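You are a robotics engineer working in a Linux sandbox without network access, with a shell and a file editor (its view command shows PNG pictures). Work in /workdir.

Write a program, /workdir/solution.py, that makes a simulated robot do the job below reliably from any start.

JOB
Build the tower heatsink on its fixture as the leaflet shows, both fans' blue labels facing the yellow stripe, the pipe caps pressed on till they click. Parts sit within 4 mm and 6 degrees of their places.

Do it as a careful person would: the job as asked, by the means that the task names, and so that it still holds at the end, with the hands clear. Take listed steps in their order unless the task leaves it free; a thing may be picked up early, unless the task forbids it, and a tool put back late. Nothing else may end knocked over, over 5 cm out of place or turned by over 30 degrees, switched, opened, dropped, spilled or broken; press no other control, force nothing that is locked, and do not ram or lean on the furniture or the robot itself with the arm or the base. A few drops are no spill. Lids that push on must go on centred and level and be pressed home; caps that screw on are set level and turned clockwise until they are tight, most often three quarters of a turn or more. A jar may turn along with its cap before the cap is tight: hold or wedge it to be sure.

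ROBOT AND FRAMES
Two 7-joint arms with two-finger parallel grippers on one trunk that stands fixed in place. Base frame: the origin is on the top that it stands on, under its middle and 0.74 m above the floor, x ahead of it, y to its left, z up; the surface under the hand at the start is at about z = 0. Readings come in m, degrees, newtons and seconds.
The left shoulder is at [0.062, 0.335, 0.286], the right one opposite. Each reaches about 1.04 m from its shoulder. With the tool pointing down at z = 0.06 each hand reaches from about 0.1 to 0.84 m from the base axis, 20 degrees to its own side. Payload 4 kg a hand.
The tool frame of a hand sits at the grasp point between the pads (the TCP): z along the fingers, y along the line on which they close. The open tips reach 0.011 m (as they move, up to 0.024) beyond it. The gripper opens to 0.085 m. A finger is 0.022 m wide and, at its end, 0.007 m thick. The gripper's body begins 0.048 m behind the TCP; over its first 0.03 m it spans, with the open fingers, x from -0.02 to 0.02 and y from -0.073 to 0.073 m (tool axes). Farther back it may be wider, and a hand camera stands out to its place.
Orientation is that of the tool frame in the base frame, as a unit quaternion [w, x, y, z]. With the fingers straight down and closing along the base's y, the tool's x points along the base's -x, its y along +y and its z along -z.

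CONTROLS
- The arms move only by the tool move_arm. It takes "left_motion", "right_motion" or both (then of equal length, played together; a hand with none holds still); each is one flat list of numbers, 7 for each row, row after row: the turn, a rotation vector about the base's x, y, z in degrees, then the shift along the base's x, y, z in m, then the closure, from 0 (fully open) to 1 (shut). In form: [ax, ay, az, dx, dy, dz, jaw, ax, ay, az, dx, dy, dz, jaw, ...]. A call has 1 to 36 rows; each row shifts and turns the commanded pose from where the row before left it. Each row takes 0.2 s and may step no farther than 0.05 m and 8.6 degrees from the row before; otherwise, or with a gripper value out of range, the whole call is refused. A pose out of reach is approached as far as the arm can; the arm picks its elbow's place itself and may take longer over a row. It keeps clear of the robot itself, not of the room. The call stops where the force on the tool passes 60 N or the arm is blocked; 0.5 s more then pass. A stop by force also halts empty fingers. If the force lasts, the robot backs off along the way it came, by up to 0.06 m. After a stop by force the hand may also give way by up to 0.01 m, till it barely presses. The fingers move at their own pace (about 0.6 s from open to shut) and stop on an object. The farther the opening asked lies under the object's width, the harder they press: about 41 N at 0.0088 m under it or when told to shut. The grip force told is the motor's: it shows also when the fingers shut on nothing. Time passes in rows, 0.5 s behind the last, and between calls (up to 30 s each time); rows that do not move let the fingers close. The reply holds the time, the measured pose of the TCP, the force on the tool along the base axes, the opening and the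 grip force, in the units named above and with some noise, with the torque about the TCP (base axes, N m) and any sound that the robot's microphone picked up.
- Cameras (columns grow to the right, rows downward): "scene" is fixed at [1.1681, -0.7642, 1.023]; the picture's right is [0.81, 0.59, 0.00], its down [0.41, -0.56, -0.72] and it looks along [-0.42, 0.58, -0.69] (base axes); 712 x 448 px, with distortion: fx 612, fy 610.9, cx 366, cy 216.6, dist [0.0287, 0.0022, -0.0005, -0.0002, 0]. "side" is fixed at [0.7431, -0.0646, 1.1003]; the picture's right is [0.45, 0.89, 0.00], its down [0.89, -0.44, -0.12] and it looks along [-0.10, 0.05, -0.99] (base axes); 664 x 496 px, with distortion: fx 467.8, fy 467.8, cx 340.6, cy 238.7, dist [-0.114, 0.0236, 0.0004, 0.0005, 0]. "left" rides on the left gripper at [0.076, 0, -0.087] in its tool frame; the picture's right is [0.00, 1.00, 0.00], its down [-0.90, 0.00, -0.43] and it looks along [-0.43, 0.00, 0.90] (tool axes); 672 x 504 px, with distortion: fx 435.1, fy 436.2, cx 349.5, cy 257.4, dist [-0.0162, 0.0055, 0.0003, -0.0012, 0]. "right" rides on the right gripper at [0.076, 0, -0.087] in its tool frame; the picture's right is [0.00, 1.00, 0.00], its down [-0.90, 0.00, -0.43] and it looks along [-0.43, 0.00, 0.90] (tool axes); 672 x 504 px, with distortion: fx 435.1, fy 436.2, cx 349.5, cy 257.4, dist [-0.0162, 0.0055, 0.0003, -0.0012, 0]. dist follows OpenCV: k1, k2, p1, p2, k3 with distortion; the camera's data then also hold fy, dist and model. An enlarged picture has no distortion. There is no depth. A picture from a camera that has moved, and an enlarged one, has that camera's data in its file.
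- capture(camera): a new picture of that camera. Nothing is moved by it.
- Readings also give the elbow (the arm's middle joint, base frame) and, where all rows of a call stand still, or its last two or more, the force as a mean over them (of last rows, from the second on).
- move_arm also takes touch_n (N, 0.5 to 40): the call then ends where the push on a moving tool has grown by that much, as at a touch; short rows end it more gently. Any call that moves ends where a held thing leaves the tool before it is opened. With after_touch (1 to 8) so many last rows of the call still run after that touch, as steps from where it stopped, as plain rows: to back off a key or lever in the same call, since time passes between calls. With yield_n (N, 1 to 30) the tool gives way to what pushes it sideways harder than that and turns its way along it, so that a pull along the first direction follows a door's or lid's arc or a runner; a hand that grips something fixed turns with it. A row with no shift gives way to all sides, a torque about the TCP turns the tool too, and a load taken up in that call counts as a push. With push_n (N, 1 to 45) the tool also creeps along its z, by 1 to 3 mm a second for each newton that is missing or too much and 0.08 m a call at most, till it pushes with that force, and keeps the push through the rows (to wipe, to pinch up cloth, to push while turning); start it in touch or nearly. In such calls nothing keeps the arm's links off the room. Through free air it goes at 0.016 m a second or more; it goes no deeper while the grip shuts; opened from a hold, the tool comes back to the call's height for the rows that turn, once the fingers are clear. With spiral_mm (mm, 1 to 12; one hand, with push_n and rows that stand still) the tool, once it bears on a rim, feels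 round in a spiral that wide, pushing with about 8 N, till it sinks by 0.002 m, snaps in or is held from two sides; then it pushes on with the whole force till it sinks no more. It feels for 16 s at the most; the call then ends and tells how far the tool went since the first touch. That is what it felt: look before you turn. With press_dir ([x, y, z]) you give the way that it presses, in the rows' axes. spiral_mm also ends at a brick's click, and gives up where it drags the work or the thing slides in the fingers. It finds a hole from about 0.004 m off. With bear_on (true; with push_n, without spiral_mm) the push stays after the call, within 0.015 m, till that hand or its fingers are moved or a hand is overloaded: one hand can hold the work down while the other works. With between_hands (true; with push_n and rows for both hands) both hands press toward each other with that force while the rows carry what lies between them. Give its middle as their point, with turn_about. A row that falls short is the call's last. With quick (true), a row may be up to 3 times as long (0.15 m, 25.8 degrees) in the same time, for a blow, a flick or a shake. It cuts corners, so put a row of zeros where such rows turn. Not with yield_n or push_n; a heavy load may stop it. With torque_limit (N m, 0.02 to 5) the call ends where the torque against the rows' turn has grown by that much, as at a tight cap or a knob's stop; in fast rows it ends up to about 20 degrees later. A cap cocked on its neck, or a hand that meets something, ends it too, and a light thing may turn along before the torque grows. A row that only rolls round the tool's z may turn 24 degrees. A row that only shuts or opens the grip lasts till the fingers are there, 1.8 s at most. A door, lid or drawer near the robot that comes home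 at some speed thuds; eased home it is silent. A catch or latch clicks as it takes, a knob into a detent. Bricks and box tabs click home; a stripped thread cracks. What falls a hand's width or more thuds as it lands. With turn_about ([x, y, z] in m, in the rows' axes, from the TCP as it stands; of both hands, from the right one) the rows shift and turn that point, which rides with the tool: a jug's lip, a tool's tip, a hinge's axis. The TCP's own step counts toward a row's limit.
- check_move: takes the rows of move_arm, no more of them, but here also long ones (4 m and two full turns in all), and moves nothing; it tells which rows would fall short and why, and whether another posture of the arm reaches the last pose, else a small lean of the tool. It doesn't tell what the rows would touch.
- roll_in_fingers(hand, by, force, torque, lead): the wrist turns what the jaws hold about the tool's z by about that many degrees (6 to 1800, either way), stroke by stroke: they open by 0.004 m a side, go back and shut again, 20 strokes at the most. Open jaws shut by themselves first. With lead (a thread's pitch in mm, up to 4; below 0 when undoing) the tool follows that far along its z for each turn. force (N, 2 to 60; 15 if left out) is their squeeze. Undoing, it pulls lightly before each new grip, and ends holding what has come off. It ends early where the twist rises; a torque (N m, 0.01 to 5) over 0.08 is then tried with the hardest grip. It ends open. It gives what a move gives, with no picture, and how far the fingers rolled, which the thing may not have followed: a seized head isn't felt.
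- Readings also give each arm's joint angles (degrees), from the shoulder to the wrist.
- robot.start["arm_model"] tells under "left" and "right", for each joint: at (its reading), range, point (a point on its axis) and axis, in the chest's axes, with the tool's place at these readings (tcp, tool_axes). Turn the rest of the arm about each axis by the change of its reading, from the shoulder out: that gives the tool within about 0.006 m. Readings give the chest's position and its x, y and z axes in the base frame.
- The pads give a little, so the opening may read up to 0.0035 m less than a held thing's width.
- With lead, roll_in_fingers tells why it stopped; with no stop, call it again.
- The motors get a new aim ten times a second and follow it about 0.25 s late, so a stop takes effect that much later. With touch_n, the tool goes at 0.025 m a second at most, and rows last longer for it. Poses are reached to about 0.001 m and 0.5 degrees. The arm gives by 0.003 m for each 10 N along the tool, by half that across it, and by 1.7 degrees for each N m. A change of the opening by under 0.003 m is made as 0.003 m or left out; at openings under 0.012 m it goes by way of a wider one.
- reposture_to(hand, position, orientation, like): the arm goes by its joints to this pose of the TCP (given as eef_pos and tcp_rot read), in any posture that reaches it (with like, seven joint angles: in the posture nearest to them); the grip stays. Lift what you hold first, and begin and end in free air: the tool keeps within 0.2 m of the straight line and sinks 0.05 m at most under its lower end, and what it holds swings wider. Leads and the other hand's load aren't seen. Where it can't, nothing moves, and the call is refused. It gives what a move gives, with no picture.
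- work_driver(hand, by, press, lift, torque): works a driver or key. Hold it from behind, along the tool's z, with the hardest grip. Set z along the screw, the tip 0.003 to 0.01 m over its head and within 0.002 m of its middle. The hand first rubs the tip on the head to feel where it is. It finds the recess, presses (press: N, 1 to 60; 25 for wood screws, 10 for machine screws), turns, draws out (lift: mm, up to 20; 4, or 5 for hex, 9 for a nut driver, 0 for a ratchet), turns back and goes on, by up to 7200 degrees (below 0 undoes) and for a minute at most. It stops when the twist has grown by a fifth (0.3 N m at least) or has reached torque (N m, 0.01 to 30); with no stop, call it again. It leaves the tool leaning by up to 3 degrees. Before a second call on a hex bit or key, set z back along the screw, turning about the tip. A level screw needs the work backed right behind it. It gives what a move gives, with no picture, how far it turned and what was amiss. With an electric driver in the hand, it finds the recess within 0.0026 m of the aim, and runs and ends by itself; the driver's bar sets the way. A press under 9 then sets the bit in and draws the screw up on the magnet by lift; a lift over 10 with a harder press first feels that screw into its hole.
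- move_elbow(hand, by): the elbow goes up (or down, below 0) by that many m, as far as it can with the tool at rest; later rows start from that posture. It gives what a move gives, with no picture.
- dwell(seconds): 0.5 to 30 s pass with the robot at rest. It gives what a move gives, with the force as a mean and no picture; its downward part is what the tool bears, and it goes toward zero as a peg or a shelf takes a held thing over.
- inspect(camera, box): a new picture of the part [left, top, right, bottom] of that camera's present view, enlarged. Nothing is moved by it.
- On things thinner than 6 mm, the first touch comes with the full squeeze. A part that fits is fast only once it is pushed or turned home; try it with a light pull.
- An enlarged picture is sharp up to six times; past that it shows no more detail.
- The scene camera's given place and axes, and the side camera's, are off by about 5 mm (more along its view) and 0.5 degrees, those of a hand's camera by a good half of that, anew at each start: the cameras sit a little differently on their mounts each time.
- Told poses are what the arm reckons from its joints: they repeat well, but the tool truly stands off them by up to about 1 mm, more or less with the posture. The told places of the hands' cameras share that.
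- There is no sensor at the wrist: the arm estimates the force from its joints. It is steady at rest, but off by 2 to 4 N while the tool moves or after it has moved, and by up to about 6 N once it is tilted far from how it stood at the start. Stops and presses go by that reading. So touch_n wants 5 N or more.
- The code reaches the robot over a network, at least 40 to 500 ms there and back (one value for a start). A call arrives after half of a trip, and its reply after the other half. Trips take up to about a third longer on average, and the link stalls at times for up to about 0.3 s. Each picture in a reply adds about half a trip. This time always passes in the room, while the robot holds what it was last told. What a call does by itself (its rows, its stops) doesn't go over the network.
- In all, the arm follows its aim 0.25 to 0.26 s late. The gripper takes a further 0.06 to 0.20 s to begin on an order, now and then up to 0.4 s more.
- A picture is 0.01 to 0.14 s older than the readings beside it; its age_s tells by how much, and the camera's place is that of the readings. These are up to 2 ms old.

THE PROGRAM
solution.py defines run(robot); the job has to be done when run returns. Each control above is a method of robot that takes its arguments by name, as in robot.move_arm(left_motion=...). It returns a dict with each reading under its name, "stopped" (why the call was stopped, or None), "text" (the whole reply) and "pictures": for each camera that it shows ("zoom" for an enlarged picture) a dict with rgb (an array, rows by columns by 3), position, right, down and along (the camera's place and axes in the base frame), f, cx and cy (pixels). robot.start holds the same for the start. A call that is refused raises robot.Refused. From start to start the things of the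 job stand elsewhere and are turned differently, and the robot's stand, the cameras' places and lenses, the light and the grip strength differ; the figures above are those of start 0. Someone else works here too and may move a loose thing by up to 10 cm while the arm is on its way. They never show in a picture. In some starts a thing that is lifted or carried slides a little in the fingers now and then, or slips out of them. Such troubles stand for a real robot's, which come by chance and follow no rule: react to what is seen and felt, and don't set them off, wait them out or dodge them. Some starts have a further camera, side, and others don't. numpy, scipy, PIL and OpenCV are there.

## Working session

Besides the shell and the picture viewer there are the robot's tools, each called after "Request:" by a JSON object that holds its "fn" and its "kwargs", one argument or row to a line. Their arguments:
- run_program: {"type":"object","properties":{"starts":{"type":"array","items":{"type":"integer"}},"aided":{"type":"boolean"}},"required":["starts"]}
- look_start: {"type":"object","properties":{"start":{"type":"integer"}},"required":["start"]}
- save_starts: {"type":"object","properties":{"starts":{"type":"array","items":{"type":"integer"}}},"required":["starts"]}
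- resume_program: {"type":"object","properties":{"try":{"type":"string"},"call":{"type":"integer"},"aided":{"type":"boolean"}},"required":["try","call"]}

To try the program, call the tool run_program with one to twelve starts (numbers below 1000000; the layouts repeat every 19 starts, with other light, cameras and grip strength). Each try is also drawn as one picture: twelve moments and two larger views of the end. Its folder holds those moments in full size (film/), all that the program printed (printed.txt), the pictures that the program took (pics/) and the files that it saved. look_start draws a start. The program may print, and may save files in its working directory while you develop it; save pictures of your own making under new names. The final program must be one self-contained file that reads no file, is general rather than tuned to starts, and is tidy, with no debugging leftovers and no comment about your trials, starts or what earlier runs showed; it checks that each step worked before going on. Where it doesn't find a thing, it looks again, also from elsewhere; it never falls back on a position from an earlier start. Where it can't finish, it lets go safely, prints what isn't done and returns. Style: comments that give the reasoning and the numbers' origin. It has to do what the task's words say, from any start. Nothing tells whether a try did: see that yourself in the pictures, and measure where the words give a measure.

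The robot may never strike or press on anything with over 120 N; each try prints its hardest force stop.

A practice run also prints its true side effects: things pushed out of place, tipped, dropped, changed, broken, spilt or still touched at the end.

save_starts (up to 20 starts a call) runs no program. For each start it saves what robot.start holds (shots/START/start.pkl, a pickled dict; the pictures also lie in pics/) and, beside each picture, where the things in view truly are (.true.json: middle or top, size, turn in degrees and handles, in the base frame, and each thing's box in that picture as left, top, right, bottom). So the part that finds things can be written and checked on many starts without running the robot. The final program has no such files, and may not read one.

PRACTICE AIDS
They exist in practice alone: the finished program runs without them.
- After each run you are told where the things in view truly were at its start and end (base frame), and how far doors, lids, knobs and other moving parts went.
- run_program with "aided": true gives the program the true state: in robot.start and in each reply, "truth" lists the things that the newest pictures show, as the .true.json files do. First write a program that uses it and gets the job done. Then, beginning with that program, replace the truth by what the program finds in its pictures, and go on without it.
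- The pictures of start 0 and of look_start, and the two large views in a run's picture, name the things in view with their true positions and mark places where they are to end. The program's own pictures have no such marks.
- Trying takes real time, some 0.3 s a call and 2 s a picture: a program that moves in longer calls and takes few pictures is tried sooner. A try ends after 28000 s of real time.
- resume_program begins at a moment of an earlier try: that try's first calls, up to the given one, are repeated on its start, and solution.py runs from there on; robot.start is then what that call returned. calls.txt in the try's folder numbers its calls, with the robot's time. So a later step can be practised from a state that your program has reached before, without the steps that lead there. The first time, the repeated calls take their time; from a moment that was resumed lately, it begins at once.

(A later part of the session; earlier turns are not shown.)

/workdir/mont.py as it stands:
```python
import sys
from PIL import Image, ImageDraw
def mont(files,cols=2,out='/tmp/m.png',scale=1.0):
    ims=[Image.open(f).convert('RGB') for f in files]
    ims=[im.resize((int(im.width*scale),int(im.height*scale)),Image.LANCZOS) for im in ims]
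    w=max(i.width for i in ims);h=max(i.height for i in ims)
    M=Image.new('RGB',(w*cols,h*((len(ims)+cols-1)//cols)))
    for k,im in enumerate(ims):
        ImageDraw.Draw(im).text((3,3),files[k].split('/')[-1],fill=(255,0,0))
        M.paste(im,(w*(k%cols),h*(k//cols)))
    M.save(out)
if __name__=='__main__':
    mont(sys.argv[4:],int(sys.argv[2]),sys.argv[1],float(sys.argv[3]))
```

View /workdir/runs/073_start108/film.png

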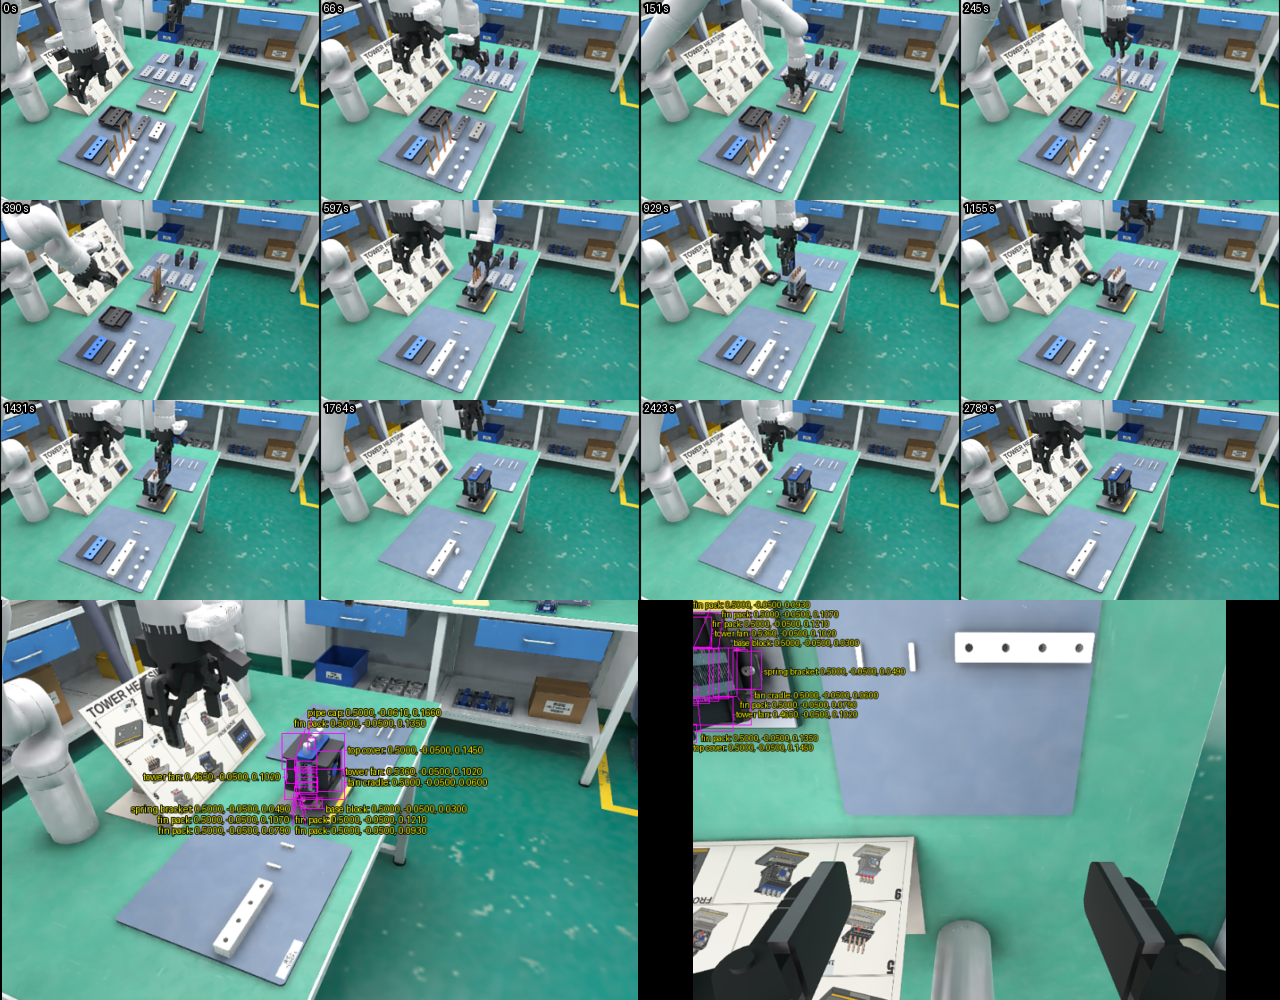

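```bash
cd /workdir && cat /tmp/plan.py && cat dev/inject.py && cat build.py && cat dev/debug.py
```

```text
NATURAL=[]; SEED=5; LAST=19; CHOOSE=3; AHEAD=(0,0.03)
PLAN={k:(0.25,0.95) for k in (5,6,7,9,11,12,13,14,15,17)}

def drop(hand, target, share):
    load, kind = hand.load, hand.load.kind
    level = CROSSING + load.hang
    here = hand.pose
    a, b = shifted(here, Z * max(0, level - here[2, 3])), shifted(target, Z * max(0, level - target[2, 3]))
    up, rows = hand._rows(here, a, None), hand._rows(a, b, None) + hand._rows(b, target, None)
    k = len(up) + int(share * len(rows))
    rows = (up + rows + [[0] * 6] * 4)[:k + 4]
    jaw = 1 - min(OPEN, load.grip.width + 0.012) / OPEN
    motion = [[float(v) for v in (*row, 1.0 if i < k else jaw)] for i, row in enumerate(rows)]
    for part in ([motion] if len(motion) <= 36 else [motion[:-20], motion[-20:]]):
        hand.reply = hand.robot.move_arm(**{f"{hand.name}_motion": sum(part, [])})
    hand.load = None; hand.aim = hand.pose
    log("DROP", kind.name, round(share, 2), "from", six(load.origin)[:3], "at", six(hand.pose)[:3], hand.reply["text"].partition("heard:")[2][:20])
    raise Setback("dropped on purpose")

_run = run
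def run(robot):
    key = np.array(robot.start["pictures"]["left"]["position"])
    if any(np.abs(key - k).max() < 3e-4 for k in NATURAL): return _run(robot)
    job = Job(robot); job.prepare()
    rng = np.random.default_rng(int(abs(key[0]) * 1e4) + SEED)
    plan = {k: rng.uniform(*PLAN[k]) for k in PLAN}
    if CHOOSE: plan = {k: plan[k] for k in rng.choice(list(plan), CHOOSE, replace=False)}
    put, travel = Job.put, Hand.travel
    def put2(self, hand, place):
        if self.done in plan:
            share = plan.pop(self.done)
            def travel2(h, target, **kw):
                Hand.travel = travel
                drop(h, shifted(target, [rng.uniform(*AHEAD) * (h.load.kind is PIPE), 0, 0]), share)
            Hand.travel = travel2
        put(self, hand, place)
    Job.put = put2
    for kind, *place in STEPS[:LAST]:
        log("----", kind.name, place, job.active.reply["time"], job)
        try:
            job.build(kind, np.array(place) * MM)
        except Trouble as t:
            log("FAILED", t); print("FAILED", job.done, t); break
        job.done += 1
    job.clear_away(job.active); job.active.park()
import glob,sys,re
src=''.join(open(f).read() for f in sorted(glob.glob('/workdir/dev/p[0-9]_*.py')))
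if 'final' in sys.argv: src=''.join(l for l in src.splitlines(True) if not l.rstrip().endswith('# dev'))
else: src+=open('/workdir/dev/debug.py').read()+''.join(open(f).read() for f in sys.argv[1:])
compile(src,'solution.py','exec'); open('/workdir/solution.py','w').write(src); print(len(src.splitlines()),'lines')


import pickle
from PIL import Image, ImageDraw
np.set_printoptions(suppress=True, precision=2, linewidth=200)
_N = [0]; _S = []
def six(T): return np.round(np.concatenate([T[:3, 3] * 1e3, turn_vector(T[:3, :3])]), 1)
def quality(f): return f"q {f.support:.2f}/{f.weakest:.2f}"
def log(*a):
    a = list(a)
    if a and isinstance(a[-1], Job):
        j = a.pop(); _S.append(dict(time=a[-1], mounts={h.name: h.mount.tolist() for h in j.tower}, tower={h.name: T.tolist() for h, T in j.tower.items()}, active=j.active.name))
        pickle.dump(_S, open("state.pkl", "wb"))
    if a and isinstance(a[-1], Fit):
        fit, kind, view = a.pop(), a.pop(), a.pop()
        I = Image.fromarray((255 * (view.rgb / 255) ** 0.8).astype(np.uint8)); D = ImageDraw.Draw(I)
        P = apply(fit.pose, fit.outline(apply(inverse(fit.pose), view.eye))[0])
        for (u, v), s in zip(view.project(P), view.sees(P)): D.rectangle([u - .5, v - .5, u + .5, v + .5], fill=(255, 0, 0) if s else (255, 255, 0))
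        I.save(f"o{_N[0]:03d}_{a[0]}.jpg", quality=88); a.append(f"#{_N[0]}")
    with open("log.txt", "a") as f: print(*a, file=f)
def log_move(h, options):
    r = h.reply
    extra = [l[:260] for l in r["text"].split("\n") if not l.startswith(("left_", "right_", "time", "chest", "left joints", "right joints"))]
    with open("log.txt", "a") as f:
        print("      mv", h.name[0], r["time"], h.reading("eef_pos") * 1e3, "d", np.round((h.pose[:3, 3] - h.aim[:3, 3]) * 1e3, 1), "F", h.reading("force"), "w", round(h.width * 1e3, 1),
              "q", np.round(h.reading("joint angles")).astype(int), options or "", extra or "", file=f)
def log_picture(h, p):
    _N[0] += 1
    pickle.dump(dict(p, tcp=h.pose[:3, 3], mount=h.mount, width=h.width), open(f"v{_N[0]:03d}.pkl", "wb"))
```

```bash
cd /workdir && cat > /tmp/plan.py <<'E'

NATURAL=[]; SEED=11; LAST=15; CHOOSE=3; AHEAD=(0,0.03)
PLAN={k:(0.2,0.95) for k in (8,11,12,13,14)}
E
python3 build.py /tmp/plan.py dev/inject.py; df -h /workdir | tail -1
```

```text
1621 lines
/dev/vda        252G   24G   58G  29% /
```

Request:
{"fn": "run_program", "kwargs": {
  "starts": [111,112,113,114,115,116,117,118]
}}

```text
start 111: the program ran to its end; ended at 1788 s after 688 calls; force stops 0; side effects: none; picture: runs/075_start111/film.png
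truly, at the start (base frame, m): base block middle [0.585, -0.245, 0.018], turned 90.0 degrees; spring bracket middle [0.51, -0.245, 0.021], turned 90.0 degrees; fan cradle middle [0.395, -0.24, 0.021], turned 90.0 degrees; tower fan middle [0.57, 0.3, 0.046], turned 90.0 degrees; tower fan middle [0.485, 0.3, 0.046], turned 90.0 degrees; fin pack middle [0.581, 0.14, 0.013], turned 90.0 degrees; fin pack middle [0.507, 0.14, 0.013], turned 90.0 degrees; fin pack middle [0.433, 0.14, 0.013], turned 90.0 degrees; fin pack middle [0.359, 0.14, 0.013], turned 90.0 degrees; fin pack middle [0.385, 0.3, 0.013], turned 90.0 degrees; top cover middle [0.41, -0.4, 0.015], turned 90.0 degrees; short heat pipe middle [0.52, -0.46, 0.082], turned 90.0 degrees; short heat pipe middle [0.52, -0.42, 0.082], turned 90.0 degrees; short heat pipe middle [0.52, -0.38, 0.082], turned 90.0 degrees; short heat pipe middle [0.52, -0.34, 0.082], turned 90.0 degrees; pipe cap middle [0.585, -0.46, 0.017], turned 90.0 degrees
truly, at the end (base frame, m): base block middle [0.5, -0.05, 0.03], turned 90.0 degrees; spring bracket middle [0.499, -0.051, 0.049], turned 90.0 degrees; fan cradle middle [0.499, -0.051, 0.06], turned 90.0 degrees; tower fan middle [0.539, -0.05, 0.114], turned 90.0 degrees; tower fan middle [0.464, -0.051, 0.102], turned 90.0 degrees; fin pack middle [0.499, -0.05, 0.135], turned 90.0 degrees; fin pack middle [0.499, -0.05, 0.079], turned 90.0 degrees; fin pack middle [0.499, -0.05, 0.121], turned 90.0 degrees; fin pack middle [0.499, -0.051, 0.107], turned 90.0 degrees; fin pack middle [0.499, -0.05, 0.093], turned -90.0 degrees; top cover middle [0.353, -0.05, 0.009], turned 90.0 degrees; short heat pipe middle [0.499, -0.083, 0.098], turned 101.0 degrees; short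 heat pipe middle [0.499, -0.061, 0.098], turned 101.0 degrees; short heat pipe middle [0.499, -0.017, 0.098], turned 101.0 degrees; short heat pipe middle [0.499, -0.039, 0.098], turned 79.0 degrees; pipe cap middle [0.585, -0.46, 0.017], turned 90.0 degrees
Setback: dropped on purpose
Setback: the fin pack had to be set down for a better grip
Setback: the fin pack slipped out of the fingers
Setback: dropped on purpose
Setback: dropped on purpose
Setback: the top cover had to be set down for a better grip
Setback: the top cover would not go down to its seat
FAILED 14 no loose top cover was found that could be taken

start 112: the program ran to its end; ended at 1133 s after 463 calls; force stops 0; side effects: none; picture: runs/075_start112/film.png
truly, at the start (base frame, m): base block middle [0.585, -0.195, 0.018], turned 90.0 degrees; spring bracket middle [0.51, -0.195, 0.021], turned 90.0 degrees; fan cradle middle [0.395, -0.19, 0.021], turned 90.0 degrees; tower fan middle [0.567, 0.366, 0.046], turned 91.0 degrees; tower fan middle [0.482, 0.365, 0.046], turned 91.0 degrees; fin pack middle [0.581, 0.206, 0.013], turned 91.0 degrees; fin pack middle [0.507, 0.205, 0.013], turned 91.0 degrees; fin pack middle [0.433, 0.204, 0.013], turned 91.0 degrees; fin pack middle [0.359, 0.203, 0.013], turned 91.0 degrees; fin pack middle [0.382, 0.363, 0.013], turned 91.0 degrees; top cover middle [0.41, -0.35, 0.015], turned 90.0 degrees; short heat pipe middle [0.52, -0.41, 0.082], turned 90.0 degrees; short heat pipe middle [0.52, -0.37, 0.082], turned 90.0 degrees; short heat pipe middle [0.52, -0.33, 0.082], turned 90.0 degrees; short heat pipe middle [0.52, -0.29, 0.082], turned 90.0 degrees; pipe cap middle [0.585, -0.41, 0.017], turned 90.0 degrees
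truly, at the end (base frame, m): base block middle [0.5, 0.0, 0.03], turned 90.0 degrees; spring bracket middle [0.5, 0.0, 0.049], turned 90.0 degrees; fan cradle middle [0.501, 0.0, 0.06], turned 90.0 degrees; tower fan middle [0.536, 0.0, 0.102], turned 90.0 degrees; tower fan middle [0.466, 0.0, 0.102], turned -90.0 degrees; fin pack middle [0.501, 0.001, 0.121], turned 89.0 degrees; fin pack middle [0.501, 0.002, 0.107], turned 89.0 degrees; fin pack middle [0.501, 0.002, 0.135], turned 89.0 degrees; fin pack middle [0.501, 0.001, 0.093], turned 90.0 degrees; fin pack middle [0.501, 0.001, 0.079], turned 90.0 degrees; top cover middle [0.496, -0.085, 0.049], turned 90.0 degrees; short heat pipe middle [0.501, -0.01, 0.098], turned 101.0 degrees; short heat pipe middle [0.501, -0.032, 0.098], turned 101.0 degrees; short heat pipe middle [0.501, 0.034, 0.098], turned 102.0 degrees; short heat pipe middle [0.501, 0.012, 0.098], turned 101.0 degrees; pipe cap middle [0.585, -0.41, 0.017], turned 90.0 degrees
Setback: dropped on purpose
Setback: dropped on purpose
Setback: dropped on purpose
FAILED 14 no loose top cover was found that could be taken

start 113: the program ran to its end; ended at 1324 s after 568 calls; force stops 0; side effects: none; picture: runs/075_start113/film.png
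truly, at the start (base frame, m): base block middle [0.585, -0.245, 0.018], turned 90.0 degrees; spring bracket middle [0.51, -0.245, 0.021], turned 90.0 degrees; fan cradle middle [0.395, -0.24, 0.021], turned 90.0 degrees; tower fan middle [0.57, 0.3, 0.046], turned 90.0 degrees; tower fan middle [0.485, 0.3, 0.046], turned 90.0 degrees; fin pack middle [0.581, 0.14, 0.013], turned 90.0 degrees; fin pack middle [0.507, 0.14, 0.013], turned 90.0 degrees; fin pack middle [0.433, 0.14, 0.013], turned 90.0 degrees; fin pack middle [0.359, 0.14, 0.013], turned 90.0 degrees; fin pack middle [0.385, 0.3, 0.013], turned 90.0 degrees; top cover middle [0.41, -0.4, 0.015], turned 90.0 degrees; short heat pipe middle [0.52, -0.46, 0.082], turned 90.0 degrees; short heat pipe middle [0.52, -0.42, 0.082], turned 90.0 degrees; short heat pipe middle [0.52, -0.38, 0.082], turned 90.0 degrees; short heat pipe middle [0.52, -0.34, 0.082], turned 90.0 degrees; pipe cap middle [0.585, -0.46, 0.017], turned 90.0 degrees
truly, at the end (base frame, m): base block middle [0.5, -0.05, 0.03], turned 90.0 degrees; spring bracket middle [0.5, -0.051, 0.049], turned 90.0 degrees; fan cradle middle [0.5, -0.051, 0.06], turned 89.0 degrees; tower fan middle [0.534, -0.051, 0.102], turned 89.0 degrees; tower fan middle [0.465, -0.051, 0.102], turned 89.0 degrees; fin pack middle [0.5, -0.051, 0.107], turned 89.0 degrees; fin pack middle [0.5, -0.051, 0.079], turned 89.0 degrees; fin pack middle [0.5, -0.05, 0.093], turned 89.0 degrees; fin pack middle [0.5, -0.051, 0.121], turned 89.0 degrees; fin pack middle [0.5, -0.051, 0.135], turned 89.0 degrees; top cover middle [0.499, -0.05, 0.145], turned 90.0 degrees; short heat pipe middle [0.5, -0.061, 0.098], turned 100.0 degrees; short heat pipe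 middle [0.5, -0.083, 0.098], turned 100.0 degrees; short heat pipe middle [0.5, -0.017, 0.098], turned 100.0 degrees; short heat pipe middle [0.5, -0.04, 0.098], turned 101.0 degrees; pipe cap middle [0.585, -0.46, 0.017], turned 90.0 degrees
Setback: the fan cradle slipped out of the fingers
Setback: dropped on purpose
Setback: the fin pack slipped out of the fingers
Setback: the fin pack slipped out of the fingers
Setback: the fin pack slipped out of the fingers
Setback: dropped on purpose
Setback: dropped on purpose
Setback: the top cover had to be set down for a better grip
Setback: the top cover slipped out of the fingers

start 114: the program ran to its end; ended at 2020 s after 806 calls; force stops 0; side effects: tw fan2 on the floor; picture: runs/075_start114/film.png
truly, at the start (base frame, m): base block middle [0.635, -0.195, 0.018], turned 90.0 degrees; spring bracket middle [0.56, -0.195, 0.021], turned 90.0 degrees; fan cradle middle [0.445, -0.19, 0.021], turned 90.0 degrees; tower fan middle [0.634, 0.378, 0.046], turned 91.0 degrees; tower fan middle [0.549, 0.377, 0.046], turned 91.0 degrees; fin pack middle [0.648, 0.219, 0.013], turned 91.0 degrees; fin pack middle [0.574, 0.217, 0.013], turned 91.0 degrees; fin pack middle [0.5, 0.216, 0.013], turned 91.0 degrees; fin pack middle [0.426, 0.215, 0.013], turned 91.0 degrees; fin pack middle [0.449, 0.375, 0.013], turned 91.0 degrees; top cover middle [0.46, -0.35, 0.015], turned 90.0 degrees; short heat pipe middle [0.57, -0.41, 0.082], turned 90.0 degrees; short heat pipe middle [0.57, -0.37, 0.082], turned 90.0 degrees; short heat pipe middle [0.57, -0.33, 0.082], turned 90.0 degrees; short heat pipe middle [0.57, -0.29, 0.082], turned 90.0 degrees; pipe cap middle [0.635, -0.41, 0.017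], turned 90.0 degrees
truly, at the end (base frame, m): base block middle [0.55, 0.0, 0.03], turned 90.0 degrees; spring bracket middle [0.55, 0.0, 0.049], turned 89.0 degrees; fan cradle middle [0.55, -0.001, 0.06], turned 90.0 degrees; tower fan middle [0.516, 0.0, 0.102], turned 90.0 degrees; tower fan middle [0.974, 0.099, -0.727], turned -66.0 degrees; fin pack middle [0.55, -0.002, 0.135], turned 90.0 degrees; fin pack middle [0.55, -0.001, 0.079], turned 90.0 degrees; fin pack middle [0.55, -0.001, 0.093], turned 90.0 degrees; fin pack middle [0.55, -0.001, 0.107], turned 90.0 degrees; fin pack middle [0.55, -0.001, 0.121], turned 90.0 degrees; top cover middle [0.46, -0.35, 0.015], turned 90.0 degrees; short heat pipe middle [0.55, -0.034, 0.098], turned 101.0 degrees; short heat pipe middle [0.55, -0.012, 0.098], turned 101.0 degrees; short heat pipe middle [0.55, 0.032, 0.098], turned 101.0 degrees; short heat pipe middle [0.55, 0.01, 0.098], turned 101.0 degrees; pipe cap middle [0.635, -0.41, 0.017], turned 90.0 degrees
Setback: dropped on purpose
Setback: dropped on purpose
Setback: the left arm was held up (out of reach)
Setback: the fan had to be set down for a better grip
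Setback: the fan had to be set down for a better grip
Setback: dropped on purpose
Setback: the right arm was held up (out of reach)
FAILED 13 no loose fan was found that could be taken

start 115: the program ran to its end; ended at 1527 s after 634 calls; force stops 0; side effects: none; picture: runs/075_start115/film.png
truly, at the start (base frame, m): base block middle [0.585, -0.245, 0.018], turned 90.0 degrees; spring bracket middle [0.51, -0.245, 0.021], turned 90.0 degrees; fan cradle middle [0.395, -0.24, 0.021], turned 90.0 degrees; tower fan middle [0.585, 0.333, 0.046], turned 92.0 degrees; tower fan middle [0.501, 0.329, 0.046], turned 92.0 degrees; fin pack middle [0.603, 0.173, 0.013], turned 92.0 degrees; fin pack middle [0.529, 0.17, 0.013], turned 92.0 degrees; fin pack middle [0.455, 0.167, 0.013], turned 92.0 degrees; fin pack middle [0.381, 0.164, 0.013], turned 92.0 degrees; fin pack middle [0.401, 0.325, 0.013], turned 92.0 degrees; top cover middle [0.41, -0.4, 0.015], turned 90.0 degrees; short heat pipe middle [0.52, -0.46, 0.082], turned 90.0 degrees; short heat pipe middle [0.52, -0.42, 0.082], turned 90.0 degrees; short heat pipe middle [0.52, -0.38, 0.082], turned 90.0 degrees; short heat pipe middle [0.52, -0.34, 0.082], turned 90.0 degrees; pipe cap middle [0.585, -0.46, 0.017], turned 90.0 degrees
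truly, at the end (base frame, m): base block middle [0.5, -0.05, 0.03], turned 90.0 degrees; spring bracket middle [0.5, -0.05, 0.049], turned 89.0 degrees; fan cradle middle [0.5, -0.05, 0.06], turned 89.0 degrees; tower fan middle [0.535, -0.05, 0.102], turned 89.0 degrees; tower fan middle [0.465, -0.05, 0.102], turned 89.0 degrees; fin pack middle [0.499, -0.049, 0.135], turned 89.0 degrees; fin pack middle [0.499, -0.05, 0.093], turned 89.0 degrees; fin pack middle [0.499, -0.05, 0.107], turned 89.0 degrees; fin pack middle [0.5, -0.05, 0.079], turned 89.0 degrees; fin pack middle [0.499, -0.05, 0.121], turned 89.0 degrees; top cover middle [0.457, -0.067, 0.149], turned 89.0 degrees; short heat pipe middle [0.499, -0.083, 0.098], turned 101.0 degrees; short heat pipe middle [0.499, -0.061, 0.098], turned 101.0 degrees; short heat pipe middle [0.5, -0.017, 0.098], turned 101.0 degrees; short heat pipe middle [0.499, -0.039, 0.098], turned 101.0 degrees; pipe cap middle [0.585, -0.46, 0.017], turned 90.0 degrees
Setback: dropped on purpose
Setback: the fan had to be set down for a better grip
Setback: dropped on purpose
Setback: the fan had to be set down for a better grip
Setback: dropped on purpose
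FAILED 14 no loose top cover was found that could be taken

start 116: the program ran to its end; ended at 1503 s after 549 calls; force stops 0; side effects: none; picture: runs/075_start116/film.png
truly, at the start (base frame, m): base block middle [0.585, -0.245, 0.018], turned 90.0 degrees; spring bracket middle [0.51, -0.245, 0.021], turned 90.0 degrees; fan cradle middle [0.395, -0.24, 0.021], turned 90.0 degrees; tower fan middle [0.57, 0.3, 0.046], turned 90.0 degrees; tower fan middle [0.485, 0.3, 0.046], turned 90.0 degrees; fin pack middle [0.581, 0.14, 0.013], turned 90.0 degrees; fin pack middle [0.507, 0.14, 0.013], turned 90.0 degrees; fin pack middle [0.433, 0.14, 0.013], turned 90.0 degrees; fin pack middle [0.359, 0.14, 0.013], turned 90.0 degrees; fin pack middle [0.385, 0.3, 0.013], turned 90.0 degrees; top cover middle [0.41, -0.4, 0.015], turned 90.0 degrees; short heat pipe middle [0.52, -0.46, 0.082], turned 90.0 degrees; short heat pipe middle [0.52, -0.42, 0.082], turned 90.0 degrees; short heat pipe middle [0.52, -0.38, 0.082], turned 90.0 degrees; short heat pipe middle [0.52, -0.34, 0.082], turned 90.0 degrees; pipe cap middle [0.585, -0.46, 0.017], turned 90.0 degrees
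truly, at the end (base frame, m): base block middle [0.5, -0.049, 0.03], turned 90.0 degrees; spring bracket middle [0.5, -0.049, 0.049], turned 90.0 degrees; fan cradle middle [0.499, -0.05, 0.06], turned 90.0 degrees; tower fan middle [0.535, -0.049, 0.102], turned 90.0 degrees; tower fan middle [0.465, -0.05, 0.102], turned 90.0 degrees; fin pack middle [0.499, -0.05, 0.107], turned 90.0 degrees; fin pack middle [0.499, -0.05, 0.093], turned 90.0 degrees; fin pack middle [0.5, -0.05, 0.121], turned 90.0 degrees; fin pack middle [0.5, -0.05, 0.135], turned 90.0 degrees; fin pack middle [0.499, -0.05, 0.079], turned 90.0 degrees; top cover middle [0.499, -0.049, 0.145], turned 90.0 degrees; short heat pipe middle [0.5, -0.083, 0.098], turned 101.0 degrees; short heat pipe middle [0.5, -0.061, 0.098], turned 101.0 degrees; short heat pipe middle [0.5, -0.017, 0.098], turned 101.0 degrees; short heat pipe middle [0.5, -0.039, 0.098], turned 101.0 degrees; pipe cap middle [0.585, -0.46, 0.017], turned 90.0 degrees
Setback: dropped on purpose
Setback: dropped on purpose
Setback: the fin pack had to be set down for a better grip
Setback: dropped on purpose

start 117: the program ran to its end; ended at 1233 s after 530 calls; force stops 0; side effects: none; picture: runs/075_start117/film.png
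truly, at the start (base frame, m): base block middle [0.635, -0.195, 0.018], turned 90.0 degrees; spring bracket middle [0.56, -0.195, 0.021], turned 90.0 degrees; fan cradle middle [0.445, -0.19, 0.021], turned 90.0 degrees; tower fan middle [0.62, 0.35, 0.046], turned 90.0 degrees; tower fan middle [0.535, 0.35, 0.046], turned 90.0 degrees; fin pack middle [0.631, 0.19, 0.013], turned 90.0 degrees; fin pack middle [0.557, 0.19, 0.013], turned 90.0 degrees; fin pack middle [0.483, 0.19, 0.013], turned 90.0 degrees; fin pack middle [0.409, 0.19, 0.013], turned 90.0 degrees; fin pack middle [0.435, 0.35, 0.013], turned 90.0 degrees; top cover middle [0.46, -0.35, 0.015], turned 90.0 degrees; short heat pipe middle [0.57, -0.41, 0.082], turned 90.0 degrees; short heat pipe middle [0.57, -0.37, 0.082], turned 90.0 degrees; short heat pipe middle [0.57, -0.33, 0.082], turned 90.0 degrees; short heat pipe middle [0.57, -0.29, 0.082], turned 90.0 degrees; pipe cap middle [0.635, -0.41, 0.017], turned 90.0 degrees
truly, at the end (base frame, m): base block middle [0.55, 0.0, 0.03], turned 90.0 degrees; spring bracket middle [0.55, 0.0, 0.049], turned 90.0 degrees; fan cradle middle [0.551, 0.0, 0.06], turned 90.0 degrees; tower fan middle [0.586, 0.0, 0.102], turned 90.0 degrees; tower fan middle [0.516, 0.0, 0.102], turned 90.0 degrees; fin pack middle [0.551, 0.0, 0.135], turned 90.0 degrees; fin pack middle [0.551, 0.0, 0.093], turned 90.0 degrees; fin pack middle [0.551, 0.0, 0.121], turned 90.0 degrees; fin pack middle [0.551, 0.0, 0.079], turned 90.0 degrees; fin pack middle [0.551, 0.0, 0.107], turned -90.0 degrees; top cover middle [0.55, 0.0, 0.145], turned 90.0 degrees; short heat pipe middle [0.55, -0.033, 0.098], turned 101.0 degrees; short heat pipe middle [0.55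, -0.011, 0.098], turned 101.0 degrees; short heat pipe middle [0.55, 0.033, 0.098], turned 101.0 degrees; short heat pipe middle [0.55, 0.011, 0.098], turned 101.0 degrees; pipe cap middle [0.635, -0.41, 0.017], turned 90.0 degrees
Setback: dropped on purpose
Setback: dropped on purpose
Setback: dropped on purpose

start 118: the program ran to its end; ended at 2150 s after 780 calls; force stops 0; side effects: none; picture: runs/075_start118/film.png
truly, at the start (base frame, m): base block middle [0.635, -0.195, 0.018], turned 90.0 degrees; spring bracket middle [0.56, -0.195, 0.021], turned 90.0 degrees; fan cradle middle [0.445, -0.19, 0.021], turned 90.0 degrees; tower fan middle [0.623, 0.372, 0.046], turned 88.0 degrees; tower fan middle [0.538, 0.374, 0.046], turned 88.0 degrees; fin pack middle [0.63, 0.212, 0.013], turned 88.0 degrees; fin pack middle [0.556, 0.214, 0.013], turned 88.0 degrees; fin pack middle [0.482, 0.216, 0.013], turned 88.0 degrees; fin pack middle [0.408, 0.218, 0.013], turned 88.0 degrees; fin pack middle [0.438, 0.377, 0.013], turned 88.0 degrees; top cover middle [0.46, -0.35, 0.015], turned 90.0 degrees; short heat pipe middle [0.57, -0.41, 0.082], turned 90.0 degrees; short heat pipe middle [0.57, -0.37, 0.082], turned 90.0 degrees; short heat pipe middle [0.57, -0.33, 0.082], turned 90.0 degrees; short heat pipe middle [0.57, -0.29, 0.082], turned 90.0 degrees; pipe cap middle [0.635, -0.41, 0.017], turned 90.0 degrees
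truly, at the end (base frame, m): base block middle [0.55, 0.0, 0.03], turned 90.0 degrees; spring bracket middle [0.55, 0.0, 0.049], turned 90.0 degrees; fan cradle middle [0.55, 0.001, 0.06], turned 90.0 degrees; tower fan middle [0.586, 0.001, 0.102], turned 90.0 degrees; tower fan middle [0.513, 0.002, 0.114], turned 90.0 degrees; fin pack middle [0.55, 0.0, 0.121], turned 90.0 degrees; fin pack middle [0.55, 0.001, 0.079], turned 90.0 degrees; fin pack middle [0.551, 0.0, 0.135], turned 90.0 degrees; fin pack middle [0.55, 0.0, 0.093], turned 90.0 degrees; fin pack middle [0.55, 0.0, 0.107], turned 90.0 degrees; top cover middle [0.463, -0.352, 0.015], turned 90.0 degrees; short heat pipe middle [0.55, -0.01, 0.098], turned 101.0 degrees; short heat pipe middle [0.55, -0.032, 0.098], turned 101.0 degrees; short heat pipe middle [0.55, 0.034, 0.098], turned 101.0 degrees; short heat pipe middle [0.55, 0.012, 0.098], turned 101.0 degrees; pipe cap middle [0.635, -0.41, 0.017], turned 90.0 degrees
Setback: dropped on purpose
Setback: dropped on purpose
Setback: dropped on purpose
Setback: the top cover would not go down to its seat
Setback: the top cover would not go down to its seat
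Setback: the top cover would not go down to its seat
Setback: the top cover would not go down to its seat
Setback: the top cover would not go down to its seat
Setback: the top cover would not go down to its seat
Setback: the top cover would not go down to its seat
Setback: the top cover would not go down to its seat
FAILED 14 the top cover could not be put in
```

```bash
cd /workdir; for s in 111 112 118; do echo "=== $s"; grep -v "      mv" runs/075_start$s/log.txt | grep -v "survey\|sift" | sed -n '/---- fan \[/,$p' | cut -c1-170 | head -48; done
```

```text
=== 111
---- fan [-35, 0, 0] 1049.7
close fan [484.6 300.1  85.1  -0.   -0.   -0.1] q 0.94/0.97 #93
close fan [484.5 300.1  85.3   0.    0.   -0.1] q 0.96/1.00 #94
held fan [-0.2  0.3  0.3 -0.   0.   0.1] q 0.88/0.93 #95
entry False 7.5 [ 0.7 -0.3  1.5]
seat True -0.4 [ 0.3 -0.8  3. ] [-0.8  0.2 -0.4  0.1 -0.1 -0.5]
seated fan [-0.1 -0.  -0.2  0.   0.2 -0.4] q 0.83/1.00 #96
---- fan [35, 0, 0] 1105.8
close fan [569.9 300.   85.3   0.    0.   -0.1] q 0.93/0.97 #97
close fan [569.6 300.   85.2   0.    0.   -0. ] q 0.93/1.00 #98
DROP fan 0.75 from [569.6 300.   85.2] at [536.7 -51.4 216.7] 
TROUBLE dropped on purpose [536.7 -51.4 216.7 179.9   0.5  -0.4]
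seated fan [ 1.6  1.8 -0.   0.  -0.   0.6] q 0.31/0.07 #99
seated fan [ 1.5  1.6  0.1  0.  -0.   0.3] q 0.33/0.13 #100
seated fan [-3.2  1.5  0.   0.  -0.  -0.5] q 0.80/0.87 #101
seated fan [-3.   3.5 -0.  -0.1  0.  -0.4] q 0.81/0.80 #102
seated fan [ 1.3  1.6  0.1  0.  -0.   0.3] q 0.34/0.07 #103
seated fan [-3.3  1.5 -0.1 -0.  -0.  -0.5] q 0.77/0.87 #104
---- top cover [0, 0, 0] 1166.0
askew top cover False [ 410.1 -421.5   23.9    0.    -0.     0.1] 3 [ 409.9 -399.7   24.1    0.1    0.2   -0.1] q 1.00/1.00 #111
close top cover [ 409.8 -399.8   23.7    0.     0.2   -0. ] q 1.00/1.00 #112
DROP top cover 0.52 from [ 409.8 -399.8   23.7] at [493.9 -72.3 229.7]  thud
TROUBLE dropped on purpose [493.9 -72.3 229.7 127.3 127.3   0.2]
seated top cover [ 1.3  2.1 -0.7  0.3  0.  -0.5] q 0.72/0.88 #113
seated top cover [-0.8 -0.4 -0.4 -0.   0.  -0.4] q 0.75/1.00 #114
seated top cover [ 1.2  2.4 -0.5  0.3 -0.  -0.4] q 0.72/0.88 #115
askew top cover False [ 474.2 -169.3   23.8    0.     0.     0.4] 3 [ 474.1 -168.3   30.2    5.4   -2.1   -0.2] q 0.98/0.96 #119
close top cover [ 474.3 -167.9   30.     5.3   -2.1   -0.2] q 1.00/1.00 #120
TROUBLE the top cover had to be set down for a better grip [ 353.4  -78.7   75.2 -127.2 -127.     0.4]
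askew top cover False [355.6 -53.8  23.8  -0.   -0.    0.1] 3 [353.3 -50.5  18.    0.    0.4  -0.1] q 1.00/1.00 #125
askew top cover False [356.6  -7.4  23.7  -0.   -0.   -0.6] 3 [353.2 -28.2  18.1  -0.1   0.1  -0.2] q 0.57/0.00 #130
askew top cover False [355.1 -45.2  23.8   0.   -0.    0.4] 3 [353.5 -50.5  18.2   0.1  -0.1  -0.2] q 1.00/1.00 #146
close top cover [353.6 -50.3  17.9   0.   -0.1  -0.2] q 1.00/1.00 #147
held top cover [ 0.2 -0.   0.1 -0.  -0.2  0.1] q 1.00/1.00 #148
entry False 26.2 [-0.8  1.1  0.2]
seat True 11.9 [-1.9  0.8  1.9] [ 1.1  0.2 11.9  0.1 -0.5  0.3]
held top cover [ 0.1 -0.  -0.  -0.  -0.2  0. ] q 1.00/1.00 #149
entry False 25.5 [-1.4  1.1  0.8]
seat True 11.9 [-1.9  0.   1.6] [ 0.9 -0.  11.9  0.1 -0.2 -0.4]
held top cover [ 0.  -0.  -0.1 -0.  -0.1  0. ] q 1.00/1.00 #150
entry False 25.5 [-1.5 -0.2  0. ]
seat True 11.6 [-0.5  0.2  1.5] [ 2.7 -0.2 11.6 -0.2  0.1  0.1]
held top cover [ 0.  0. -0. -0. -0.  0.] q 1.00/1.00 #151
entry False 25.8 [-1.5 -0.4 -0.9]
seat True 11.4 [-1.7  0.   0.9] [ 0.9  0.1 11.4  0.1 -0.7 -0.1]
TROUBLE the top cover would not go down to its seat [ 500.1  -49.9  218.6 -127.3 -126.9   -1.6]
askew top cover False [357.3 -46.7  23.7   0.   -0.    0.8] 3 [352.9 -49.9  18.4  -0.1   0.2   0. ] q 1.00/1.00 #169
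askew top cover False [354.2 -45.3  23.7   0.   -0.    0.2] 3 [353.  -49.9  18.2  -0.    0.2   0. ] q 1.00/1.00 #173
=== 112
---- fan [-35, 0, 0] 796.4
close fan [481.8 365.   85.6   0.1  -0.1   0.9] q 0.96/0.91 #75
close fan [481.7 365.1  85.8   0.1  -0.1   0.9] q 0.97/1.00 #76
DROP fan 0.22 from [481.7 365.1  85.8] at [472.6 182.6 263.3]  thud
TROUBLE dropped on purpose [ 472.6  182.6  263.3 -179.7   -1.1   -0.5]
close fan [545.  145.8  85.7   0.1  -0.1  13.8] q 0.94/0.93 #78
close fan [544.8 145.5  85.9   0.1  -0.1  13.8] q 0.96/0.97 #79
held fan [-0.3  0.1  0.9 -0.   0.   0.1] q 0.88/0.88 #80
entry False 8.3 [-1.8  0.4  1.9]
seat True 0.4 [-2.2  0.1  4.2] [-0.4 -0.   0.4 -0.4 -0.1 -0.2]
seated fan [ 0.2 -0.   0.2  0.   0.3 -0.1] q 1.00/1.00 #81
---- fan [35, 0, 0] 880.3
close fan [566.9 366.4  85.8   0.1  -0.1   0.9] q 0.95/0.97 #83
close fan [566.7 366.5  86.    0.1  -0.1   0.9] q 0.96/1.00 #84
held fan [-0.4  0.   0.9  0.   0.2 -0.1] q 0.86/0.91 #85
entry False 8.0 [-0.5  1.3  0.5]
seat True 0.0 [-1.1 -0.2  1.7] [ 0.3 -0.5  0.   0.1  0.1  0.2]
seated fan [-0.2 -0.4  0.1  0.   0.   0.3] q 0.75/0.87 #86
---- top cover [0, 0, 0] 933.9
close top cover [ 410.1 -349.9   24.4   -0.    -0.1   -0.1] q 1.00/1.00 #88
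close top cover [ 409.9 -350.1   24.5    0.    -0.1   -0.1] q 1.00/1.00 #89
DROP top cover 0.63 from [ 409.9 -350.1   24.5] at [498.5  -4.9 230.1] 
TROUBLE dropped on purpose [498.5  -4.9 230.1 127.3 127.1  -0.4]
seated top cover [-2.5 -2.5  0.1 -0.   0.  -0.7] q 0.47/0.00 #90
seated top cover [ 0.3  1.1 -0.3 -0.   0.  -0.7] q 0.75/1.00 #91
seated top cover [-2.7  4.1 -0.3  0.1  0.  -0.7] q 0.75/1.00 #92
askew top cover False [497.9 -93.4  24.1  -0.   -0.  176.9] 3 [ 495.   -83.2   38.2   -9.1   34.6 -173.1] q 0.22/0.03 #108
askew top cover False [ 496.9 -102.6   35.9   -0.    -0.   175.9] 3 [496.8 -90.6  48.9 -12.1 -38.1 172. ] q 0.22/0.05 #111
FAILED no loose top cover was found that could be taken
=== 118
---- fan [-35, 0, 0] 885.2
close fan [538.7 374.   85.5  -0.1  -0.  178.3] q 0.96/0.97 #75
close fan [538.8 374.1  85.5   0.   -0.   -1.7] q 0.97/1.00 #77
DROP fan 0.81 from [538.8 374.1  85.5] at [512.2   0.9 217.9]  thud
TROUBLE dropped on purpose [ 512.2    0.9  217.9 -179.7    0.7   -0. ]
seated fan [-0.5 -3.4  0.1  0.1  0.   0.6] q 0.53/0.13 #78
seated fan [-0.4 -0.6 -0.1  0.1  0.   0.5] q 0.75/1.00 #79
seated fan [ 0.5 -1.9  0.1  0.   0.   0.4] q 0.50/0.00 #80
seated fan [-0.4 -0.4 -0.1  0.1  0.   0.6] q 0.75/1.00 #81
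---- fan [35, 0, 0] 952.1
close fan [623.5 371.6  85.4  -0.   -0.1  -1.7] q 0.95/0.97 #83
close fan [623.6 371.7  85.8   0.   -0.1  -1.8] q 0.92/0.97 #84
held fan [-0.2  0.2  0.7 -0.  -0.   0.1] q 0.91/0.96 #85
entry False 6.9 [-0.1  0.3 -0.9]
seat True -0.6 [-0.2  0.3  0.8] [ 0.8  0.  -0.6 -0.1  0.2 -0.1]
seated fan [ 0.5  0.2 -0.7  0.  -0.4  0.1] q 0.98/1.00 #86
---- top cover [0, 0, 0] 1010.9
close top cover [ 460.5 -350.5   24.    -0.    -0.    -0.1] q 1.00/1.00 #88
close top cover [ 460.4 -350.3   24.1   -0.    -0.    -0.1] q 1.00/1.00 #89
held top cover [-0.3  0.3  0.5  0.   0.   0. ] q 1.00/1.00 #90
entry False 25.3 [-1.9  0.1  1.2]
seat True 12.2 [0.3 1.2 2.4] [-0.5  0.5 12.2  0.1  0.1  0.2]
held top cover [-0.  0. -0.  0. -0.  0.] q 1.00/1.00 #91
entry False 25.0 [-1.5  1.5  0.2]
seat True 11.8 [-0.4  0.4  3.4] [ 0.5 -0.6 11.8  0.   0.6  0.1]
held top cover [-0.  0.  0.  0. -0.  0.] q 1.00/1.00 #92
entry False 24.9 [-2.  -0.2  1.4]
seat True 12.1 [-1.7  0.4  2.5] [-0.1 -0.1 12.1  0.2 -0.3 -0.4]
held top cover [ 0.   0.  -0.1  0.1 -0.1  0. ] q 1.00/1.00 #93
entry False 25.3 [-0.5  1.7  1.5]
seat True 11.5 [-2.6  0.4  2.9] [-1.4  0.1 11.5 -0.1 -0.   0.2]
TROUBLE the top cover would not go down to its seat [549.   -0.3 216.5 127.3 126.9   0.2]
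close top cover [ 461.  -350.5   23.9   -0.    -0.    -0.1] q 1.00/1.00 #95
close top cover [ 460.9 -350.3   23.9   -0.     0.    -0.1] q 1.00/1.00 #96
held top cover [-0.1  0.3  0.1  0.  -0.   0. ] q 1.00/1.00 #97
entry False 24.3 [-1.7  0.8  1. ]
seat True 12.2 [-1.1  0.8  4. ] [-0.1  0.1 12.2 -0.   0.3  0.1]
held top cover [ 0.  0. -0.  0. -0. -0.] q 1.00/1.00 #98
entry False 25.5 [-0.9  1.4  0.3]
seat True 12.3 [-1.   1.   3.2] [-0.1 -0.4 12.3  0.   0.3  0.1]
held top cover [ 0.  0. -0.  0.  0. -0.] q 1.00/1.00 #99
entry False 24.3 [-0.8  0.4  1. ]
seat True 12.9 [-0.7  1.5  4. ] [ 0.3  0.5 12.9 -0.  -0.4 -0.3]
held top cover [-0. -0. -0.  0.  0. -0.] q 1.00/1.00 #100
entry False 25.9 [0.5 0.6 1.6]
seat True 11.7 [-0.6  2.   3. ] [-1.1  0.9 11.7  0.1  0.5  0.2]
TROUBLE the top cover would not go down to its seat [ 549.4    0.2  216.3 -127.3 -127.1    0.2]
askew top cover False [ 462.1 -328.1   24.5   -0.     0.     0.1] 3 [ 461.3 -350.5   23.4    0.1    0.    -0. ] q 1.00/1.00 #105
```

```bash
cd /workdir/runs && python3 ../mont.py /tmp/m.png 3 0.7 075_start112/o078_close.jpg 075_start112/o081_seated.jpg 075_start112/o075_close.jpg 075_start111/o101_seated.jpg 075_start118/o079_seated.jpg 075_start118/o078_seated.jpg; cd ..; grep -h "slipped" runs/0*/log.txt | grep TROUBLE | awk '{$1="";print}' | cut -c1-100 | sort | head -120
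```

```text
 the base block slipped out of the fingers [ 499.2 -49.2 219.6 -127. -127.4 0.4]
 the base block slipped out of the fingers [ 584.8 -245.2 193.2 -127. -127.4 0.2]
 the base block slipped out of the fingers [551.8 1.1 69. 128.4 126.2 1.1]
 the fan cradle slipped out of the fingers [ 347.8 -53.3 309.4 -113.8 44.9 28.4]
 the fan cradle slipped out of the fingers [ 352. -43.7 220. -108.4 -106.6 -34.6]
 the fan cradle slipped out of the fingers [ 390.2 -243.7 244.3 -109.1 -106.1 -34.1]
 the fan cradle slipped out of the fingers [ 393.7 -274.2 74.8 -107.2 -107.5 -33.2]
 the fan cradle slipped out of the fingers [ 393.9 -224.7 197.8 -107.4 -107.6 -32.8]
 the fan cradle slipped out of the fingers [ 394.4 -224.3 79.3 -107.2 -107.8 -33.8]
 the fan cradle slipped out of the fingers [ 395. -225.7 246.4 -107.3 -108.4 -33.7]
 the fan cradle slipped out of the fingers [ 395.1 -273.4 207. -107.5 -107.7 -33.4]
 the fan cradle slipped out of the fingers [ 444.8 -223.5 81.1 -107.3 -107.3 -34.1]
 the fan cradle slipped out of the fingers [ 445.4 -235.5 79.1 -107.4 -107.2 -33.9]
 the fan slipped out of the fingers
 the fan slipped out of the fingers [ 476.2 234.9 262. -179.7 -0.5 0.4]
 the fan slipped out of the fingers [ 567.5 300.6 226.4 -179.9 0.2 -0. ]
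 the fan slipped out of the fingers [464.3 5.7 261.3 179.7 0.5 -0.7]
 the fan slipped out of the fingers [474.7 145.4 271.2 106. 115. -15.2]
 the fan slipped out of the fingers [484.6 301.5 226.9 179.8 0. -1.1]
 the fan slipped out of the fingers [570.6 302.4 109.5 180. 1.3 0.5]
 the fin pack slipped out of the fingers [ 338.3 112.5 165.2 -143.2 -86.2 -28.4]
 the fin pack slipped out of the fingers [ 357.1 185.3 198. 116.1 -115.2 22.3]
 the fin pack slipped out of the fingers [ 384.8 344.2 62.7 115.9 -115.1 22.4]
 the fin pack slipped out of the fingers [ 385.1 345.2 211.8 116.1 -115.8 22.5]
 the fin pack slipped out of the fingers [ 405.7 248.3 200.8 114.3 -117. 22. ]
 the fin pack slipped out of the fingers [ 424.8 259.5 64. 116.1 -114.8 22.8]
 the fin pack slipped out of the fingers [ 426.2 259.4 56.1 117.1 -113.8 22.8]
 the fin pack slipped out of the fingers [ 426.4 191.7 62.6 124.3 -106.9 24.2]
 the fin pack slipped out of the fingers [ 433. 233.4 247.9 115.8 -115.8 22.5]
 the fin pack slipped out of the fingers [ 433.7 184.6 64.6 115.5 -115.6 22.5]
 the fin pack slipped out of the fingers [ 434.6 185.6 166.3 117.1 -114.1 22.1]
 the fin pack slipped out of the fingers [ 473. 65.6 245.8 119.2 -112.2 22.5]
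 the fin pack slipped out of the fingers [ 507.5 173.2 245.7 115.6 -115.1 22.4]
 the fin pack slipped out of the fingers [ 529.3 69. 249.3 115.8 -114.8 22.8]
 the fin pack slipped out of the fingers [ 548.1 125.4 64.6 106.4 -115.2 28.4]
 the fin pack slipped out of the fingers [ 573.3 262.5 65.1 116.7 -114.3 22.8]
 the fin pack slipped out of the fingers [ 580.5 235.3 64.7 116.1 -115.2 22.3]
 the fin pack slipped out of the fingers [ 581.9 185.4 62.5 115.3 -115.4 21.9]
 the fin pack slipped out of the fingers [ 628.3 245.4 209.6 113.5 -116.3 22.5]
 the heat pipe slipped out of the fingers [ 351.8 -23.3 165. -119. 119.2 15.8]
 the heat pipe slipped out of the fingers [ 457.3 -61.3 229.5 -126.5 -127.2 -0.7]
 the heat pipe slipped out of the fingers [ 457.5 -39.6 289.9 -126.5 -127.2 -0.4]
 the heat pipe slipped out of the fingers [ 457.9 32.2 192.9 -126.5 -127.9 0.2]
 the heat pipe slipped out of the fingers [ 587.2 -404.1 252.8 -159.8 65.1 21.8]
 the heat pipe slipped out of the fingers [456.7 -39. 329.1 126.8 127.5 -0.2]
 the heat pipe slipped out of the fingers [456.9 -10.9 311.6 127. 127. 0.4]
 the heat pipe slipped out of the fingers [458.8 -81.7 327.5 127.1 126.9 0.2]
 the pipe cap slipped out of the fingers [ 354.3 -7.1 150.2 -127.4 -127. -0.4]
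 the pipe cap slipped out of the fingers [ 502. -107.6 226.5 -83.8 -84.9 -58.4]
 the pipe cap slipped out of the fingers [ 643.7 -431.6 44.2 89.8 137.2 -14.6]
 the spring bracket slipped out of the fingers
 the spring bracket slipped out of the fingers [ 506.3 -309.9 56.8 -106.5 -104.7 -37. ]
 the spring bracket slipped out of the fingers [ 509.5 -303.3 57.4 -105.5 -105.7 -36. ]
 the spring bracket slipped out of the fingers [ 509.9 -253.1 198. -105.6 -105.3 -36.3]
 the spring bracket slipped out of the fingers [ 559. -253.7 61.9 -105.1 -105.5 -36.4]
 the top cover slipped out of the fingers [ 410.4 -399.6 163.8 127.3 126.9 0.4]
 the top cover slipped out of the fingers [ 478.2 -135.5 227.5 127.4 126.7 -1.1]
 the top cover slipped out of the fingers [ 509.1 -143.8 231.4 112.7 -138.4 2.3]
 the top cover slipped out of the fingers [357.5 -42.3 211.3 116.4 136.9 -0.5]
 the top cover slipped out of the fingers [476.1 -96.7 229.9 126.5 127.9 -0.7]
```

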